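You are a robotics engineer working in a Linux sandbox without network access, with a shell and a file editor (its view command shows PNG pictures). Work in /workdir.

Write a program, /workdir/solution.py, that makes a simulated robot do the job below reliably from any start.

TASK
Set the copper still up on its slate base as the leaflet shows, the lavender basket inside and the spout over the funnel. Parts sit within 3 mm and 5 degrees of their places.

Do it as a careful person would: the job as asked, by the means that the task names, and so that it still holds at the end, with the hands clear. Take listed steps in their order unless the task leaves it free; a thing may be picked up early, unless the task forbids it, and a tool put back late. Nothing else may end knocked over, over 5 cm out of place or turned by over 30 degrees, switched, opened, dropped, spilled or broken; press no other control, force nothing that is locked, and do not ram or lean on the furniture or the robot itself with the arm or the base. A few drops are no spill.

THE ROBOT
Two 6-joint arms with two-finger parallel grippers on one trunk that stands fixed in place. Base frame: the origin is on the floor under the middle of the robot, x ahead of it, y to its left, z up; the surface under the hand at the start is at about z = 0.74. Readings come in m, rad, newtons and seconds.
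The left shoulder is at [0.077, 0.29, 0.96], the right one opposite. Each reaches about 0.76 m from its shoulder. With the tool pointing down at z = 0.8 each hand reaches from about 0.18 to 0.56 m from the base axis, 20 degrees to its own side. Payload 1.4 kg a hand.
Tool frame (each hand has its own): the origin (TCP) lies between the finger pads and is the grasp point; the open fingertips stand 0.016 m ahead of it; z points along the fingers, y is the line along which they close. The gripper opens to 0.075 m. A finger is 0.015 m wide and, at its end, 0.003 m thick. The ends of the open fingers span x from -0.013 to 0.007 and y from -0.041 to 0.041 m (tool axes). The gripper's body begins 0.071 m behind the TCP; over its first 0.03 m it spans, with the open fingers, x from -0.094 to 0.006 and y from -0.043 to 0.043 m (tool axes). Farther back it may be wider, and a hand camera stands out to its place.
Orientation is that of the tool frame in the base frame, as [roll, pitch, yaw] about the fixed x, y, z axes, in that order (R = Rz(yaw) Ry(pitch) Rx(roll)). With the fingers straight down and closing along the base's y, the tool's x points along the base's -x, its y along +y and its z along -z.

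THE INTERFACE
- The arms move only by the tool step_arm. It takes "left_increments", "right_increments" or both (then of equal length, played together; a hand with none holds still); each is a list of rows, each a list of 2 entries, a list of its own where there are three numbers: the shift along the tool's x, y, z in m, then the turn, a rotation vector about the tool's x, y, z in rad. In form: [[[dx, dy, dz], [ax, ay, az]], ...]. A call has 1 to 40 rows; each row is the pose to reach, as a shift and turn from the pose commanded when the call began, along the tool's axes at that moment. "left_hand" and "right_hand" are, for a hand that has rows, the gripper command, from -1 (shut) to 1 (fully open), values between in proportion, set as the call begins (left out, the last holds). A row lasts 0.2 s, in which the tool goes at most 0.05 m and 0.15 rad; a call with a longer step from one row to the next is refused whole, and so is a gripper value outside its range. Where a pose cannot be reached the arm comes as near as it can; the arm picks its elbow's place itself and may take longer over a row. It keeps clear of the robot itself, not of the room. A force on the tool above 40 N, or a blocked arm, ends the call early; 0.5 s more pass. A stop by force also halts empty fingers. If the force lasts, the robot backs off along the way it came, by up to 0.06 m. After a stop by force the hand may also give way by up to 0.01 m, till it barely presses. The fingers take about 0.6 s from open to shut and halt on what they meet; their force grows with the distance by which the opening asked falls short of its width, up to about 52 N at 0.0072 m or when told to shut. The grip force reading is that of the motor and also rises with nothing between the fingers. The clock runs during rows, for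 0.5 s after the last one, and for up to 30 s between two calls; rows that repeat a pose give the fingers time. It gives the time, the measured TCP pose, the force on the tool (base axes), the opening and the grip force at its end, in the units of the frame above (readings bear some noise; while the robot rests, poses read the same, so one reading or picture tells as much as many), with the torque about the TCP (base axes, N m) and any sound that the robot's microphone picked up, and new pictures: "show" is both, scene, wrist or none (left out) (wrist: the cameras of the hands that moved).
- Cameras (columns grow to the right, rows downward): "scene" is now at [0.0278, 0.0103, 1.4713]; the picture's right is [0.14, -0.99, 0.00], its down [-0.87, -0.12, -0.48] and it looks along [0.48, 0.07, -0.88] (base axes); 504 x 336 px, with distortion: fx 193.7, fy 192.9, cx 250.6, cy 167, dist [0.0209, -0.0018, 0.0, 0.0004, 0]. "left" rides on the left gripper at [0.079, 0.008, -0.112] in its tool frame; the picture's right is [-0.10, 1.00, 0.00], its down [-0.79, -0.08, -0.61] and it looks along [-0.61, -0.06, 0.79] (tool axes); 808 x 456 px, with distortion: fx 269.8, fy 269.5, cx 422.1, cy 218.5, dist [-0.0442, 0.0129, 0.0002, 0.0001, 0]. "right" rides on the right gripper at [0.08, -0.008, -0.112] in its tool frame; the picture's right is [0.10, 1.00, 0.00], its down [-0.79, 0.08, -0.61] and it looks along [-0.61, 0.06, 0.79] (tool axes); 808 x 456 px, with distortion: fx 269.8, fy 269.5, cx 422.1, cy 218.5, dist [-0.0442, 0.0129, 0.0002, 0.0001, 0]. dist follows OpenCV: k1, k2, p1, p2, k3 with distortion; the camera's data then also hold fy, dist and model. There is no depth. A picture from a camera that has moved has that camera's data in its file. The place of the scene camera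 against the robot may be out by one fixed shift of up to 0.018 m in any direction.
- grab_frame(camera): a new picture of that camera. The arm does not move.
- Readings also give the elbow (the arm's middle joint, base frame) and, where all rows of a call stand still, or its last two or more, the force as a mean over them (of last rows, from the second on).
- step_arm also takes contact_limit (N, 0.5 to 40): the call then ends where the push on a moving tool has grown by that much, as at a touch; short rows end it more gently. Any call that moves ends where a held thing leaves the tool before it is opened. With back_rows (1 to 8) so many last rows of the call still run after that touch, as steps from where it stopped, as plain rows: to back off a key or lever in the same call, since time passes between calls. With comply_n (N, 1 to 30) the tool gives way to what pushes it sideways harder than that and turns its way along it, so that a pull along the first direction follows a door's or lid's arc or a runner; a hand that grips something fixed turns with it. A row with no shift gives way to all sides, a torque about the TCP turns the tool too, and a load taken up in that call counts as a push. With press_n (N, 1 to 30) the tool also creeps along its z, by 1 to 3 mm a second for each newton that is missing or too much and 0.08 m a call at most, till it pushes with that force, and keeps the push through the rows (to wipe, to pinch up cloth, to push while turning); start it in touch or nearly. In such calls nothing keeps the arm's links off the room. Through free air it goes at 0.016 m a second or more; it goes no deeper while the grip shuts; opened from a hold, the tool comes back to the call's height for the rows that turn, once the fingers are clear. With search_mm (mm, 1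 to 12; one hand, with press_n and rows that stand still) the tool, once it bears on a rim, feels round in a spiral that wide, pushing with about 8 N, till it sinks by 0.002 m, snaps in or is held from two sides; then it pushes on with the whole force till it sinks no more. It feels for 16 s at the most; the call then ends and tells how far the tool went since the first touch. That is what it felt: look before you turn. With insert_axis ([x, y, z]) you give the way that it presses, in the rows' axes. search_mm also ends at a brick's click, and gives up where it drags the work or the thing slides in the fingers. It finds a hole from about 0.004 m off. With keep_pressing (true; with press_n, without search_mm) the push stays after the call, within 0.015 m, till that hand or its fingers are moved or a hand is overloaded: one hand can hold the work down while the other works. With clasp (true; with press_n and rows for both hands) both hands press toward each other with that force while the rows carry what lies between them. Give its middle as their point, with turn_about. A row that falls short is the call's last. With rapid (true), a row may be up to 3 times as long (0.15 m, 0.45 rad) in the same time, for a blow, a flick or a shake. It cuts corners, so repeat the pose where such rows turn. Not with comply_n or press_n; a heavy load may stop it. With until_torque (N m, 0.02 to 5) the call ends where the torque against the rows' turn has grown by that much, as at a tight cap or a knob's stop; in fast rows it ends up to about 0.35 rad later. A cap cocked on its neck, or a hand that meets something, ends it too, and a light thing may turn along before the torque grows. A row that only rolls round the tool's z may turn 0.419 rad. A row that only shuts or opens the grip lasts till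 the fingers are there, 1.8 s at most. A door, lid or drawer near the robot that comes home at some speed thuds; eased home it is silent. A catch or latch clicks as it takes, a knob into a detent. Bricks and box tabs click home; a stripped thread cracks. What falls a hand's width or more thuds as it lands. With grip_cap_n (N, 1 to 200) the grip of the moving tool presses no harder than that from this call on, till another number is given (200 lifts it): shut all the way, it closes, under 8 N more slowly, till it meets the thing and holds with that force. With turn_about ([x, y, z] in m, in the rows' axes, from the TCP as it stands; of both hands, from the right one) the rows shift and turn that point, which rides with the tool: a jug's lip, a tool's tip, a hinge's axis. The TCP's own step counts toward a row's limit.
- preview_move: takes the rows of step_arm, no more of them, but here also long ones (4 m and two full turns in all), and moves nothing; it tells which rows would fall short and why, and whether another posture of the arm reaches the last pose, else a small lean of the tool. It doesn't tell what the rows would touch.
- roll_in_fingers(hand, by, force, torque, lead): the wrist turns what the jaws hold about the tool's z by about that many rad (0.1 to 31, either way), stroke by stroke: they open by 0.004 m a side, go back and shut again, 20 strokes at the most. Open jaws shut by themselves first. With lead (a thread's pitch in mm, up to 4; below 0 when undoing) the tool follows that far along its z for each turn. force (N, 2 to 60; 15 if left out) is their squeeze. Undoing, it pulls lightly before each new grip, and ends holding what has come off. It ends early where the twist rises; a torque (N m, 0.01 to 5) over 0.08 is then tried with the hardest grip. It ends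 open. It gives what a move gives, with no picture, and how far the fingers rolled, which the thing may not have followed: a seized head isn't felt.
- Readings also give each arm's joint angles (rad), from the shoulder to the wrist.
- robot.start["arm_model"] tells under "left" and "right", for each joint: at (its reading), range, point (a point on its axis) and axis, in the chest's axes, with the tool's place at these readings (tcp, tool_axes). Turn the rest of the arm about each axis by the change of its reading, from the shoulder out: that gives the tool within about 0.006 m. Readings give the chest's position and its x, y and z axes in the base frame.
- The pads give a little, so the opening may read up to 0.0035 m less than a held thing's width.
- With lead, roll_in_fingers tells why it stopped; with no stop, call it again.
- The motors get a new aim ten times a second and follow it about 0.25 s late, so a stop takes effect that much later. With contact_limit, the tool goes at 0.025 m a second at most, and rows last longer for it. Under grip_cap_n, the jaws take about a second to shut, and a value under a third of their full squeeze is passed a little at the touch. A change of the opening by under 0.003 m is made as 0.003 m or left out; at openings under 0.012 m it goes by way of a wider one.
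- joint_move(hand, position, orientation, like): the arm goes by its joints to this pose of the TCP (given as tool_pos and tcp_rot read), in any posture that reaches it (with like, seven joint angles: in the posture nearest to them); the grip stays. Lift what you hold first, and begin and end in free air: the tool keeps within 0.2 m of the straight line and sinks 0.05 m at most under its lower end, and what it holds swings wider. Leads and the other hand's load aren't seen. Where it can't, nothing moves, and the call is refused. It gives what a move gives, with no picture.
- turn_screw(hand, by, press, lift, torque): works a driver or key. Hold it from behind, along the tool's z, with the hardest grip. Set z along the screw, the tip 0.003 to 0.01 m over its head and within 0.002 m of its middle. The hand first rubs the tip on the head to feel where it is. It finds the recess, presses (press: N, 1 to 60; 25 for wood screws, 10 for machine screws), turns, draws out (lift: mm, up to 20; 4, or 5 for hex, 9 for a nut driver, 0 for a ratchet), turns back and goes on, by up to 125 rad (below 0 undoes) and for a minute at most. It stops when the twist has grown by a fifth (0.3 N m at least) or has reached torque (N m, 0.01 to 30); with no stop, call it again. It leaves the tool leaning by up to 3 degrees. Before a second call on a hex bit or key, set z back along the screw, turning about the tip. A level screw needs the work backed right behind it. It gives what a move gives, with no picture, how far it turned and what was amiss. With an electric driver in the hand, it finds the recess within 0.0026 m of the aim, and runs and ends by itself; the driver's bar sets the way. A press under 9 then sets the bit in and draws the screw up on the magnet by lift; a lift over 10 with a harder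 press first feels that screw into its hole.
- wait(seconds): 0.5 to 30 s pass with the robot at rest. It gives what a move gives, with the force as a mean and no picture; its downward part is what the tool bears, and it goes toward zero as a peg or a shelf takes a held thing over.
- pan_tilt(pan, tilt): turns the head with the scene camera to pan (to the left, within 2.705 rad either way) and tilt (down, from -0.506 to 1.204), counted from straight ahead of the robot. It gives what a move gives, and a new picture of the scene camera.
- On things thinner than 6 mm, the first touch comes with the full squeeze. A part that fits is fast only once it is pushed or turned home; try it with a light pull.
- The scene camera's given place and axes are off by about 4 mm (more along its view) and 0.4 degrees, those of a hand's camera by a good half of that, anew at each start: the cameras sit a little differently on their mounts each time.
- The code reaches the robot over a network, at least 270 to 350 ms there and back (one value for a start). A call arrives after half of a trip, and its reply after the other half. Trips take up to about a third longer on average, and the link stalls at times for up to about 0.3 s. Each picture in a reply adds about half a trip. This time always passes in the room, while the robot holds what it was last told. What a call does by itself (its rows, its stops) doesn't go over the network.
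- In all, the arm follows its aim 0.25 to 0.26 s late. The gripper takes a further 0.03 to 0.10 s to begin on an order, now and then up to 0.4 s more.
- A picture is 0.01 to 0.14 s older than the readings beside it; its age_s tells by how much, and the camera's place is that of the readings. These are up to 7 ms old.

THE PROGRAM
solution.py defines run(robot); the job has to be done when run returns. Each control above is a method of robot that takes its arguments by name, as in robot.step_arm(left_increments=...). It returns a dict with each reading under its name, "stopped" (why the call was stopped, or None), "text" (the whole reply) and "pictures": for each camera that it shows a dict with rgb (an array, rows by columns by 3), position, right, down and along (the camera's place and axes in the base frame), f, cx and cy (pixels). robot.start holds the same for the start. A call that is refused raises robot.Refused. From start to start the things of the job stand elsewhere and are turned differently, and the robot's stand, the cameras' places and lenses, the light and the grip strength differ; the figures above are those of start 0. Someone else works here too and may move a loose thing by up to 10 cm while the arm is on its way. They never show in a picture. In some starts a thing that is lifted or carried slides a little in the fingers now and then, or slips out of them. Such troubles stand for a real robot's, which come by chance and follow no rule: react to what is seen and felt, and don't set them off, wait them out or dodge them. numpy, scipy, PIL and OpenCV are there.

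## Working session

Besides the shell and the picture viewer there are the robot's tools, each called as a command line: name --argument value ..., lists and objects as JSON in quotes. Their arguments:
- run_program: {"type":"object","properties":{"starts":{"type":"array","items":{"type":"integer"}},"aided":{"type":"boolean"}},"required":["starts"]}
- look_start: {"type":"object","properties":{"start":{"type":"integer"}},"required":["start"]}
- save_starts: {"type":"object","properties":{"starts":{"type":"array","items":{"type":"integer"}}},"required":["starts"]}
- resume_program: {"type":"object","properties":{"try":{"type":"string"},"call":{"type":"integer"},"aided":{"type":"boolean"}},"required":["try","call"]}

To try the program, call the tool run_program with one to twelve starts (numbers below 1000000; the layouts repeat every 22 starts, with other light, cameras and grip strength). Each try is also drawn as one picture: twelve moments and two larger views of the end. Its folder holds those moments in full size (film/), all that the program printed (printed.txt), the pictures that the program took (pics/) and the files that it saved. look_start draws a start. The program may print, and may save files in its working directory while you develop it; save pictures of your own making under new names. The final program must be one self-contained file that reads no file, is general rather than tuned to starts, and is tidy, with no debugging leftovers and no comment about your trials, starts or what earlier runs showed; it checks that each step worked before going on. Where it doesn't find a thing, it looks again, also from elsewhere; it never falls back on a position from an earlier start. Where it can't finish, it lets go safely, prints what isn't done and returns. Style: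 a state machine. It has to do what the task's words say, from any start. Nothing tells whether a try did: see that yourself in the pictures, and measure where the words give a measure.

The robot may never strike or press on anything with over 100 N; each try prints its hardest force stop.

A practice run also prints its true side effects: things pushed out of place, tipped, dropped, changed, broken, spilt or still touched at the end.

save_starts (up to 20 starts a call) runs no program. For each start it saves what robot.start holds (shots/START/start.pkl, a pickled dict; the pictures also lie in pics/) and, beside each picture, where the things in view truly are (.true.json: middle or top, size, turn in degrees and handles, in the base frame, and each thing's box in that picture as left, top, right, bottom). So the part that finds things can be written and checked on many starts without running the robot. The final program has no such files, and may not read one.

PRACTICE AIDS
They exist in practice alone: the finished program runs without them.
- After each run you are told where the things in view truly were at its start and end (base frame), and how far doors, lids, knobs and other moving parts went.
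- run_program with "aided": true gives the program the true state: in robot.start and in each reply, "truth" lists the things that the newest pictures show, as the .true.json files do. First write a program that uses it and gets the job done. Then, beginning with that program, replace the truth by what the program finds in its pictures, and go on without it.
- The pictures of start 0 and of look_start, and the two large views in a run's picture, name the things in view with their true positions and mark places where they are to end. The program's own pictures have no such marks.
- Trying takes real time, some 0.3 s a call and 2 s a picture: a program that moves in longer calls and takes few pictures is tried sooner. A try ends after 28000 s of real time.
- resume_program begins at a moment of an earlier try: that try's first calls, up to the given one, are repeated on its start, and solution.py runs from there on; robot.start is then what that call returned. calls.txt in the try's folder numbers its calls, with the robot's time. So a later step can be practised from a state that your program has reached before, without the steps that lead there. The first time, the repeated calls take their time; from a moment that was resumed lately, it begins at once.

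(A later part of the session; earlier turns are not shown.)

```bash
cd /workdir; cat src/10_kinematics.py src/30_shapes.py src/65_plan.py
```

```text
# ---------------------------------------------------------------- the arms

SHOULDER = {"left": np.array([0.06, 0.3, 0.96]), "right": np.array([0.06, -0.3, 0.96])}
UPPER_ARM, FOREARM, WRIST = 0.264, np.array([-0.06, 0, 0.245]), 0.074
HAND = np.array([0.044, 0, 0.1663])
JOINT_AXIS = (2, 1, 1, 1, 0, 2)
JOINT_LOW = np.array([-2.58, -1.536, 0.035, -1.536, -1.536, -2.059])
JOINT_HIGH = np.array([2.58, 2.059, 3.054, 1.536, 1.536, 2.059])
LINK_MASS = ((1, 1.2, (0, 0, 0.13)), (2, 0.9, (-0.05, 0, 0.12)), (3, 0.45, (0, 0, 0.06)),
             (4, 0.35, (0, 0, 0)), (5, 0.7, (0.005, 0, 0.07)))
MOUNT = {"left": pose(turn(np.array([-28.44, -31.36, 91.77]) * DEG), (0.0796, 0.0078, -0.1119)),
         "right": pose(turn(np.array([-30.56, -27.73, 81.10]) * DEG), (0.0796, -0.0078, -0.1123))}


def link_frames(hand, q):
    """For joint angles (..., 6): the frame after each joint, then the tool's."""
    frames = [np.eye(4)]
    for k, origin in enumerate((SHOULDER[hand], (0.02, 0, 0), (0, 0, UPPER_ARM), FOREARM, (0, 0, WRIST), (0, 0, 0))):
        frames.append(frames[-1] @ pose(rot(JOINT_AXIS[k], q[..., k]), origin))
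    return frames[1:] + [frames[-1] @ shift(*HAND)]


def forward(hand, q):
    return link_frames(hand, q)[-1]


def solve_joints(hand, M, offsets=0.0):
    """Joint angles for tool poses (..., 4, 4) and how far they stay from every limit (rad)."""
    R = M[..., :3, :3]
    wrist = M[..., :3, 3] - R @ HAND - SHOULDER[hand]
    yaw = np.arctan2(wrist[..., 1], wrist[..., 0])
    c, s = np.cos(yaw)[..., None], np.sin(yaw)[..., None]
    ahead, aside = c * R[..., 0, :] + s * R[..., 1, :], c * R[..., 1, :] - s * R[..., 0, :]
    pitch = np.arctan2(ahead[..., 2], R[..., 2, 2]) % (2 * np.pi)
    x = np.hypot(wrist[..., 0], wrist[..., 1]) - 0.02 - WRIST * np.sin(pitch)
    z = wrist[..., 2] - WRIST * np.cos(pitch)
    length = np.linalg.norm(FOREARM)
    cos_elbow = (x * x + z * z - UPPER_ARM ** 2 - length ** 2) / (2 * UPPER_ARM * length)
    elbow = np.arccos(np.clip(cos_elbow, -1, 1))
    q1 = np.arctan2(x, z) - np.arctan2(length * np.sin(elbow), UPPER_ARM + length * np.cos(elbow))
    q2 = elbow - np.arctan2(FOREARM[0], FOREARM[2])
    q = np.stack([yaw, q1, q2, pitch - q1 - q2, np.arcsin(np.clip(-aside[..., 2], -1, 1)),
                  np.arctan2(aside[..., 0], aside[..., 1])], -1)
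    margin = np.minimum(q - offsets - JOINT_LOW, JOINT_HIGH - q + offsets).min(-1)
    return q, np.minimum(margin, np.where(cos_elbow < 1, elbow - 0.25, 0.75 - cos_elbow))


def joint_twists(frames):
    """Columns: the motion (shift at the origin, turn) that each joint gives to the hand."""
    axes = np.array([F[:3, k] for F, k in zip(frames, JOINT_AXIS)])
    points = np.array([F[:3, 3] for F in frames[:6]])
    return np.hstack([np.cross(points, axes), axes]).T


def weight_torques(frames, masses):
    """The joint torques of weights, given as rows of link, mass and place on that link."""
    twists, torque = joint_twists(frames), np.zeros(6)
    for link, mass, centre in masses:
        weight = -9.81 * mass * Z
        torque[:link + 1] += (np.r_[weight, np.cross(apply(frames[link], centre), weight)] @ twists)[:link + 1]
    return torque


class Calibration:
    """How an arm truly stands against its readings.

    The values are joint offsets (6), sag per torque (4), the camera's seat (6) and the shoulder's seat (6).
    The play is what the latest picture showed beyond these.
    """

    USUAL = np.r_[np.array([0, 0.45, -0.65, 0.5, 0, 0, 0.04, 0.025, 0.48, 1.29]) * DEG,
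                  [0] * 8, -1.5 * MM, 0, -0.7 * DEG, 0]
    SPREAD = np.r_[np.array([1.0, 0.5, 0.7, 2.7, 1.8, 3.7, 0.03, 0.04, 0.17, 0.25]) * DEG,
                   np.array([1.6, 1.6, 4.5]) * MM, [0.22 * DEG] * 3, [1.5 * MM] * 3, [0.05 * DEG] * 3]
    TRUNK_SPREAD = np.array([0, 0, 1.5 * MM, 0.35 * DEG, 0.45 * DEG, 0])
    PLAY = np.array([0.08, 0.05, 0.06, 0.1, 0.1, 0.12]) * DEG
    CHEST = np.array([0, 0, 0.96])

    def __init__(self, hand):
        self.hand = hand
        self.values = self.USUAL.copy()
        self.play = np.zeros(6)
        self.payload = ()

    def torques(self, frames):
        return weight_torques(frames, LINK_MASS + self.payload)

    def error(self, q):
        return self.values[:6] + np.r_[0, self.values[6:10], 0] * self.torques(link_frames(self.hand, q))

    def seat(self):
        return pose(turn(self.values[19:22]), self.CHEST + self.values[16:19]) @ shift(*-self.CHEST)

    def mount(self):
        return MOUNT[self.hand] @ pose(turn(self.values[13:16]), self.values[10:13])

    def frames(self, q, play):
        """The true link frames at the joint readings q."""
        return self.seat() @ np.array(link_frames(self.hand, q + self.error(q) + play))

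    def solve(self, M):
        """The true joint angles for true tool poses, and the margin of their readings to the limits."""
        return solve_joints(self.hand, inverse(self.seat()) @ M, self.values[:6])

    def joints_for(self, M):
        """The joint readings at which the tool truly has the pose M."""
        q = self.solve(M)[0] - self.play
        return q - self.error(q - self.error(q))
# ---------------------------------------------------------------- shapes (mm)

FINGER_SECTIONS = (
    (-60, (6.1, 1.1), (8.8, 21.7), (-88.3, 25.7), -79.8), (-50, (5.6, 1.4), (9, 20.1), (-72.8, 23.7), -61.1),
    (-40, (5.4, 1.6), (8.7, 16.5), (-56.3, 18.8), -44.5), (-30, (5.4, 1.3), (8.7, 12.3), (-43.7, 14.9), -36.5),
    (-20, (5.6, 0.8), (8.5, 8.3), (-34.7, 10.5), -30.2), (-10, (5.8, 0.3), (8, 5.6), (-26.1, 6.9), -24.2),
    (0, (6.1, 0.1), (7.9, 4.1), (-17.3, 5.1), -17.7), (8, (6.1, -0.1), (7.7, 2.8), (-9.6, 3.7), -10.9),
    (14.8, (5.8, -0.1), (6.8, 2.1), (-3.4, 2.5), -4.5))
FINGERS = {side: Mesh(loft([[(x, side * y, z) for x, y in (a, b, c, (d, 0))][::side]
                            for z, a, b, c, d in FINGER_SECTIONS], "iron")) for side in (1, -1)}
PALM = Mesh(box((-94, -44, -100), (10, 44, -60), "iron"))


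def fingers_at(gap):
    return [(mesh, shift(y=side * gap / 2)) for side, mesh in FINGERS.items()]


def stand(radius, height):
    inner = radius - 4.1
    legs = [box((inner + 0.8, -8, 12), (radius - 0.7, 8, height - 12.5), "iron", pose(rot_z(k * 90 * DEG)))
            for k in range(4)]
    return Mesh(lathe((inner, 0, "iron"), (radius, 0), (radius, 12.5), (inner, 12.5), (inner, 0)),
                lathe((inner, height - 13, "iron"), (radius, height - 13), (radius, height), (inner + 1.1, height),
                      (inner, height - 1.5), (inner, height - 13)), *legs)


def ring(x, inner, outer):
    return lathe((inner, 18, "brass"), (outer, 18), (outer - 1.3, 26), (inner + 1.1, 26), (inner, 18), at=shift(x * MM))


def slab(length, width):
    corners = np.array([(-1, -1), (1, -1), (1, 1), (-1, 1)])
    return loft([[(*xy, z) for xy in corners * (length / 2 - bevel, width / 2 - bevel)]
                 for bevel, z in ((2, 0), (0, 2), (0, 16.6), (1.4, 18))], "slate")


def drilled(x):
    return lathe((0, 19, "hole"), (7, 19), (7, 20.1), (0, 20.1), sides=16, at=shift(x * MM))


WIDE_RING, MIDDLE_RING, SMALL_RING = -92.8, 47.5, 119.8
PEG = ((0, -13, "brass"), (3, -13), (5, -9), (5, 0), (10.3, 0), (10.3, 5))
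HOLES = (2.5, 62.5, 132.5)
MESHES = {
    "base": Mesh(slab(315.4, 130.1),
                 ring(WIDE_RING, 26.9, 44.4), ring(MIDDLE_RING, 25.6, 34.4), ring(SMALL_RING, 23.8, 28.6)),
    "burner": Mesh(lathe((0, 0, "brass"), (24, 0), (24.9, 1.3), (24.9, 21.5), (20.5, 27.4), (7, 30.1), (7, 38),
                         (3.1, 38, "white"), (3.1, 44), (0, 44))),
    "wide stand": stand(50.2, 60),
    "boiler": Mesh(lathe((0, 0, "copper"), (44, 0), (44, 8), (50.9, 8), (53.7, 15.6), (55, 29.4), (52.3, 43),
                         (44.5, 54.5), (34.6, 60), (34.6, 62), (28.8, 62), (28.8, 77), (25.6, 77, "inside"),
                         (25.6, 20), (0, 20))),
    "basket": Mesh(lathe((0, 0, "steel"), (22.5, 0), (23.7, 2), (23.7, 33.7), (28, 33.7), (28, 35.8),
                         (23.4, 35.8, "lavender"), (3.9, 40, "brass"), (3.9, 44.7), (6.9, 44.7), (6.9, 56.5),
                         (5, 59), (0, 59))),
    "dome": Mesh(lathe((0, 40, "inside"), (31, 30), (31, 0, "copper"), (34, 0), (34, 16.7), (39.5, 23), (41.9, 32.6),
                       (39.2, 42.6), (27.9, 53), (11.5, 63.3), (11.5, 83), (8.6, 83, "inside"), (6.7, 77), (6.7, 60),
                       (0, 60))),
    "flask": Mesh(lathe((0, 0, "glass"), (22, 0), (22, 8.6, "navy"), (22, 25.4, "glass"), (22, 30.7), (11.5, 43.2),
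                        (11.5, 55), (7.9, 55, "inside"), (7.9, 35), (0, 35))),
    "funnel": Mesh(lathe((3.7, 0, "white"), (5, 0), (6, 13), (20.1, 25.2), (20.1, 30.8, "navy"), (20.3, 34),
                         (18.3, 34, "white"), (18.3, 25.2), (3.7, 14.9, "inside"), (3.7, 0))),
    "tall stand": stand(40.2, 90),
    "pot": Mesh(lathe((0, 0, "copper"), (34, 0), (34, 8), (41, 8), (41, 65.8), (37.8, 65.8, "inside"),
                      (37.8, 15), (0, 15)),
                lathe((0, 50, "brass"), (11.5, 50), (11.5, 90), (8.6, 90, "inside"), (6.7, 84), (6.7, 70), (0, 70)),
                bent_tube((40, 23.5), (72.3, 18.5), (72.3, 6), 5, 3, "brass", 12)),
    "pipe": Mesh(lathe(*PEG, (9.4, 5), (9.4, 40), (6.3, 40, "inside"), (4.7, 36), (4.7, 20), (0, 20), sides=32),
                 bent_tube((7, 25), (140, 5.9), (140, -23), 13, 6, "copper"),
                 lathe(*PEG, (0, 5), sides=32, at=shift(140 * MM, 0, -25 * MM))),
    "thermometer": Mesh(lathe((0, 0, "steel"), (1.5, 0), (3.4, 4), (3.4, 14, "cork"), (9.2, 14), (9.2, 26),
                              (5.9, 26, "white"), (5.9, 59), (3.8, 62), (0, 62), sides=24)),
    "block": Mesh(box((-162.5, -24, 0), (162.5, 24, 20), "oak"), box((-157.5, -20, 20), (-117.5, 20, 45), "oak"),
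                  *map(drilled, HOLES)),
}
MASS = {"burner": 0.07, "wide stand": 0.19, "boiler": 0.33, "basket": 0.07, "dome": 0.12, "flask": 0.045, "funnel": 0.02,
        "tall stand": 0.19, "pot": 0.26, "pipe": 0.1, "thermometer": 0.02}
# ---------------------------------------------------------------- grasps and moves

SPINS = np.arange(0, 360, 15) * DEG
FINGERTIP = np.array([-1.5, 0, 14.8]) * MM
FULL_GAP = 75 * MM
STANDOFF = 38 * MM
GRASP = np.dtype([("tool", float, (4, 4)), ("point", float, 3), ("width", float), ("gap", float), ("cost", float),
                  ("kind", int)])
Move = collections.namedtuple("Move", "cost hand grasp goal onto")


def back(distance):
    return shift(z=-distance)


def band(frames, width, depths, tilts, cost=0.0, square=0, rooms=(9, 5)):
    """Grasps across a width (mm), closing along the y of each frame; the tips pass its origin by a depth.

    They lean from its z by the tilts (degrees); those that lean by `square` are the surest.
    """
    rows = []
    for depth, tilt, room in itertools.product(depths, tilts, rooms):
        row = np.zeros(len(frames), GRASP)
        row["tool"] = frames @ pose(rot_y(np.pi - tilt * DEG)) @ shift(*depth * MM * Z - FINGERTIP)
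        row["point"], row["width"], row["gap"] = frames[:, :3, 3], width * MM, min((width + 2 * room) * MM, FULL_GAP)
        row["cost"] = cost + ((abs(tilt) - square) / 30) ** 2 + (max(depths) - depth) / 2
        rows.append(row)
    return rows


def around(z, width, depths, cost=0.0, most=100, square=0):
    return band(shift(z=z * MM) @ pose(rot_z(SPINS)), width, depths, range(-most, most + 1, 10), cost, square)


def hoop(radius, z):
    return [row for side in (1, -1) for row in band(
        pose(rot_z(SPINS)) @ pose(rot_z(side * np.pi / 2), (radius * MM, 0, z * MM)), 4.1, (10,), range(-40, 41, 10))]


def along_pipe():
    slope, rows = np.arctan2(19.1, 133), []
    for x, half in itertools.product((42, 62, 88, 114), (0, SPINS[1] / 2)):
        frames = pose(rot_y(np.pi / 2 + slope), (x * MM, 0, (25 - (x - 7) * np.tan(slope)) * MM)) @ pose(rot_z(SPINS + half))
        rows += band(frames, 12, (9, 6.5, 4), (-115, -90, -65, 65, 90, 115), ((x - 62) / 40) ** 2, 90, (9, 5, 3))
    for x, z in ((0, 2.5), (140, -22.5)):
        rows += band(shift(x * MM, 0, z * MM) @ pose(rot_z(SPINS)), 20.6, (6,), range(-140, 141, 20), 14, 90)
    return rows


BANDS = {"burner": lambda: around(17, 49.8, (4.5, 3)), "wide stand": lambda: hoop(48.15, 53.5),
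         "boiler": lambda: around(70, 57.6, (6, 4.5, 3)), "basket": lambda: around(50.5, 13.8, (7, 5)),
         "dome": lambda: around(73.5, 23, (7.5, 5)), "flask": lambda: around(23, 44, (8, 6)) + around(49, 23, (5,), 1),
         "funnel": lambda: around(29.5, 40.4, (7, 5)), "tall stand": lambda: hoop(38.15, 83.5),
         "pot": lambda: around(79, 23, (10, 6)), "pipe": along_pipe,
         "thermometer": lambda: around(45, 11.8, (5, 3.5), most=130, square=60)}


def tightness(clearance, usual, least):
    return np.where(clearance > least, np.square(usual / np.maximum(clearance, least)), np.inf)


@functools.cache
def grasps(name):
    """A table of grasps with a column for each spin. Those of one kind differ only in depth and opening."""
    table = np.array(BANDS[name]())
    tools, distance = table["tool"].reshape(-1, 4, 4), MESHES[name].distance
    fingers, radii = finger_points(table["gap"].ravel())
    near = np.min([(distance(apply(tools @ back(d), fingers)) - radii).min(1) for d in (0, 8 * MM, 16 * MM)], 0)
    far = (distance(apply(tools, HAND_SPHERES[:, :3])) - HAND_SPHERES[:, 3]).min(1)
    table["cost"] += (tightness(near, 3.5 * MM, 1.2 * MM) + tightness(far, 6 * MM, 2 * MM)).reshape(table.shape)
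    places = np.column_stack([tools[:, :3, :3].reshape(-1, 9), table["point"].reshape(-1, 3)]).round(3) + 0.0
    table["kind"] = np.unique(places, axis=0, return_inverse=True)[1].reshape(table.shape)
    return table[np.isfinite(table["cost"]).any(1)]


def alike_spins(name):
    """Which spins of a grasp are the same by the part's symmetry."""
    period = 1 if name in ROUND else len(SPINS) // 4 if "stand" in name else len(SPINS)
    return np.subtract.outer(np.arange(len(SPINS)), np.arange(len(SPINS))) % period == 0


def above_table(tools, gaps):
    fingers, radii = finger_points(gaps, FINGER_SPHERES[::4])
    return (((apply(tools, fingers)[..., 2] - radii).min(-1) > TABLE_Z)
            & ((apply(tools, HAND_SPHERES[:, :3])[..., 2] - HAND_SPHERES[:, 3]).min(-1) > TABLE_Z))


class Planner:
    """Chooses hand and grasp. Where one grasp can't serve both ends, the part goes by the table or the other hand."""

    STOPOVER_COST = 8.0

    def __init__(self, world, room):
        self.world, self.room = world, room

    def strain(self, hand, tools):
        """The cost of reaching tool poses, with the ways to them and up from them."""
        stops = (tools, tools @ back(STANDOFF), shift(z=50 * MM) @ tools)
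        margin = np.min([self.world.arms[hand].solve(M)[1] for M in stops], 0)
        return np.where(margin > 0.05, np.square(np.maximum(0.3 - margin, 0) / 0.12), np.inf)

    def rate(self, hand, name, M, table):
        """For each grasp of a table, the cost of holding the part so at the pose M."""
        tools = M @ table["tool"]
        cost = np.where(np.isfinite(table["cost"]) & above_table(tools, table["gap"]), self.strain(hand, tools), np.inf)
        least = np.full(cost.shape + (3,), np.inf)
        for rise, retreat in ((0, 0), (0, 15 * MM), (0, STANDOFF), (25 * MM, 0), (50 * MM, 0)):
            left = np.isfinite(cost) & (least[..., 1:].min(-1) > MM)
            if left.any():
                stops = shift(z=rise) @ tools[left] @ back(retreat)
                least[left] = np.minimum(least[left], self.room.clearances(hand, stops, table["gap"][left], [name]))
        return (cost + tightness(least[..., 0] + 2 * MM, 4 * MM, 2.5 * MM) + tightness(least[..., 1], 4 * MM, 1.5 * MM)
                + tightness(least[..., 2], 12 * MM, 3 * MM))

    def direct(self, hand, name, seat, pick, put):
        table, solve = grasps(name), self.world.arms[hand].solve
        q0, q1 = (solve(M @ table["tool"])[0] for M in (self.world.things[name].pose, seat))
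        cost = (table["cost"] + pick)[:, :, None] + put[:, None] + np.where(alike_spins(name), 0, np.inf)
        cost += 0.3 * np.abs(q0[:, :, None] - q1[:, None])[..., 3:].sum(-1)
        kind, i, j = np.unravel_index(cost.argmin(), cost.shape)
        return Move(cost[kind, i, j], hand, table[kind, i], seat @ pose(rot_z(SPINS[j] - SPINS[i])), "seat")

    @contextlib.contextmanager
    def built_up_to(self, step):
        """Imagines the parts before a step of the leaflet in their seats."""
        things = self.world.things
        loose = {name: things[name].pose for name in list(SEATS)[:list(SEATS).index(step)]}
        for name in loose:
            things[name].pose = things["base"].pose @ SEATS[name].pose
        try:
            yield
        finally:
            for name, M in loose.items():
                things[name].pose = M

    def time_to_fetch(self, name):
        """The step before which a part has to be brought out, as the still would be in the way later; or None."""
        def cost(step):
            """The mean of the three best grasps at a step; a missing one counts as a poor one."""
            with self.built_up_to(step), self.room.arms_parked():
                costs = np.min([table["cost"] + self.rate(hand, name, M, table) for hand in HANDS], 0).ravel()
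            return np.r_[np.minimum(costs[cheapest(costs, 3, table["kind"].ravel())], 40), 20, 20, 20][:3].mean() + 20 * np.isinf(costs).all()

        table, M = grasps(name), self.world.things[name].pose
        steps, at_its_turn = list(SEATS)[:list(SEATS).index(name)], cost(name)
        if at_its_turn < self.STOPOVER_COST or not steps:
            return None
        costs = np.array([cost(step) for step in steps])
        return steps[np.flatnonzero(costs <= costs.min() + 1)[-1]] if costs.min() < at_its_turn - self.STOPOVER_COST else None

    def choose(self, name, seat, ways, giver=None):
        """The best next move of a part onto its seat, the table or into the air; or None."""
        hands = [hand for hand in HANDS if hand != giver]
        table, M = grasps(name), self.world.things[name].pose
        with self.room.arms_parked(hands):
            picks = {hand: self.rate(hand, name, M, table) for hand in hands}
        with self.built_up_to(name), self.room.arms_parked():
            puts = {hand: self.rate(hand, name, seat, table) for hand in HANDS}
        moves = [self.direct(hand, name, seat, picks[hand], puts[hand]) for hand in hands if "seat" in ways]
        if all(move.cost > 2 * self.STOPOVER_COST for move in moves):
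            firsts = {hand: (table["cost"] + picks[hand]).ravel() for hand in hands}
            seconds = {hand: (table["cost"] + np.where(alike_spins(name), puts[hand][:, None], np.inf).min(-1)).ravel()
                       for hand in HANDS}
            handed_on = {hand: np.minimum(cost, table["cost"].ravel() + 3 * self.STOPOVER_COST) for hand, cost in seconds.items()}
            for onto, poses, costs in self.stopovers(name):
                if onto in ways and len(poses):
                    rest = handed_on if (name, onto) == ("pipe", "table") else seconds
                    with self.room.arms_parked():
                        moves += self.by_way_of(name, onto, poses, costs, firsts, rest)
        return min((move for move in moves if np.isfinite(move.cost)), key=lambda move: move.cost, default=None)

    def stopovers(self, name):
        """Sets of poses, each alike but for place and yaw, in which a part can wait for a new grasp; with costs."""
        mesh, random = MESHES[name], np.random.default_rng(0)
        rests = [("table", roll, TABLE_Z) for roll in resting_rolls(name)[:2 if name in ("pipe", "funnel") else 1]]
        if name == "pipe":
            rests += [("table", 72 * DEG, TABLE_Z), ("table", -72 * DEG, TABLE_Z)]
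            rests += itertools.product(["air"], np.array([0, 30, -30, 60, -60]) * DEG, (0.85, 0.94))
        for onto, roll, height in rests:
            x, y, yaw = random.uniform((0.2, -0.4, 0), (0.58, 0.5, 2 * np.pi), (3000 if onto == "table" else 600, 3)).T
            poses = pose(rot_z(yaw), np.column_stack([x, y, 0 * x])) @ lying(mesh, rot_x(roll), height)
            points = apply(poses, mesh.spheres[::3, :3])
            free = self.room.distances(points, 0, [name]).min(1)
            if onto == "table":
                free = np.minimum(free, (points[..., :2] - (self.room.near_edge, self.room.right_edge)).min((1, 2)))
            cost = tightness(free, 35 * MM, 15 * MM)
            chosen = cheapest(cost + random.uniform(0, 6, len(cost)), 400)
            yield onto, poses[chosen], cost[chosen]

    def by_way_of(self, name, onto, poses, costs, firsts, seconds):
        """Moves to the best of some stopover poses, each with the cost of the whole way to the seat."""
        table, moves = grasps(name).ravel(), []
        level = above_table(poses[0] @ table["tool"], table["gap"])
        for giver, taker in itertools.product(firsts, seconds):
            a, b = (cheapest(np.where(level, cost, np.inf), 70, table["kind"]) for cost in (firsts[giver], seconds[taker]))
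            if not len(a) or not len(b) or (onto == "air" and giver == taker):
                continue
            first = costs[:, None] + firsts[giver][a] + self.strain(giver, poses[:, None] @ table["tool"][a])
            second = seconds[taker][b] + self.strain(taker, poses[:, None] @ table["tool"][b])
            crowding = hands_crowding(table[a], table[b]) if onto == "air" else np.zeros((len(a), len(b)))
            second = (np.float32(second)[:, None] + np.float32(crowding)).min(-1)
            k, i = np.unravel_index(cheapest((first + second).ravel(), 120), first.shape)
            if not len(k):
                continue
            first = costs[k] + firsts[giver][a[i]] + self.rate(giver, name, poses[k], table[a[i]])
            for n in cheapest(first + second[k, i], 5, k):
                M, grasp, parked = poses[k[n]], table[a[i[n]]], dict(self.room.bodies)
                if onto == "air":
                    self.room.set_arm(giver, M @ grasp["tool"], grasp["gap"])
                with self.built_up_to(name):
                    rest = (seconds[taker][b] + self.rate(taker, name, M, table[b])).min()
                self.room.bodies = parked
                moves.append(Move(first[n] + rest + self.STOPOVER_COST, giver, grasp, M, onto))
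        return moves

    def outlet(self, hand, name, grasp, goal, onto):
        """Where a held part can go with the grasp as it now is: its goal, a like seat, else the table; or None."""
        options = [(onto, goal[None], 0.0)]
        if onto == "seat":
            options.append((onto, goal @ pose(rot_z(SPINS[alike_spins(name)[0]])), 3.0))
        for way, poses, costs in itertools.chain(options, (entry for entry in self.stopovers(name) if entry[0] == "table")):
            costs = costs + self.rate(hand, name, poses, np.repeat(grasp[None], len(poses)))
            if np.isfinite(costs).any():
                return Move(costs.min(), hand, grasp, poses[costs.argmin()], way)
        return None

    def lookouts(self, hand, target, gap, load=None):
        """Tool poses from which the hand's camera has a free view of a point, and their costs."""
        yaw, pitch, roll, distance = np.random.default_rng(0).uniform(
            (-2.2, -0.2, -1.9, 0.11), (2.2, 1.0, 1.9, 0.22), (600, 4)).T
        tools = pose(pointing_down(yaw, pitch, roll), target) @ pose(p=-distance[:, None] * Z)
        margin = self.world.arms[hand].solve(tools)[1]
        tools, distance = tools[margin > 0.12], distance[margin > 0.12]
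        if not len(tools):
            return tools, distance
        clearance = self.room.clearances(hand, tools, gap, load=load, rough=True).min(1)
        eyes = (tools @ MOUNT[hand])[:, :3, 3]
        sight = target + np.linspace(0.25, 0.8, 12)[:, None] * (eyes - target)[:, None]
        hidden = self.room.distances(sight, 0, beside=other(hand)).min(1) < 15 * MM
        return tools, 10 * distance + 3 * hidden + tightness(clearance, 50 * MM, 25 * MM)


def cheapest(costs, count, kinds=None):
    """The indices of the lowest finite costs, only one of each kind."""
    order = np.argsort(costs, kind="stable")
    if kinds is not None:
        order = order[np.sort(np.unique(kinds[order], return_index=True)[1])]
    return order[np.isfinite(costs[order])][:count]


def hands_crowding(firsts, seconds):
    """The cost of two hands holding one part at once, for each pair of grasps."""
    def spheres(table):
        fingers, radii = finger_points(table["gap"], FINGER_SPHERES[::6])
        solid = np.vstack([HAND_SPHERES[:32:2], HAND_SPHERES[32:], (*-HAND, 50 * MM)])
        return np.concatenate([apply(table["tool"], fingers), apply(table["tool"], solid[:, :3])], 1), np.r_[radii, solid[:, 3]]

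    (a, radii), (b, _) = spheres(firsts), spheres(seconds)
    gaps = [(cdist(b.reshape(-1, 3), one) - radii).min(1).reshape(b.shape[:2]) - radii for one in a]
    return tightness(np.min(gaps, -1), 25 * MM, 10 * MM)


# ---------------------------------------------------------------- the leaflet

def on_base(ring, height, yaw=0):
    return pose(rot_z(yaw * DEG), (ring * MM, 0, height * MM))


Seat = collections.namedtuple("Seat", "pose support depth")
SEATS = {  # in the leaflet's order: the pose on the base, what carries the part, and how deep it enters
    "burner": Seat(on_base(WIDE_RING, 18), "base", 8 * MM),
    "wide stand": Seat(on_base(WIDE_RING, 18, 45), "base", 8 * MM),
    "boiler": Seat(on_base(WIDE_RING, 70), "wide stand", 8 * MM),
    "basket": Seat(on_base(WIDE_RING, 113.3), "boiler", 34 * MM),
    "dome": Seat(on_base(WIDE_RING, 132), "boiler", 16 * MM),
    "flask": Seat(on_base(SMALL_RING, 18), "base", 8 * MM),
    "funnel": Seat(on_base(SMALL_RING, 59.6), "flask", 14.4 * MM),
    "tall stand": Seat(on_base(MIDDLE_RING, 18, 45), "base", 8 * MM),
    "pot": Seat(on_base(MIDDLE_RING, 100), "tall stand", 8 * MM),
    "pipe": Seat(on_base(WIDE_RING, 215), "dome", 13 * MM),
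    "thermometer": Seat(on_base(WIDE_RING, 241), "pipe", 14 * MM)}
```

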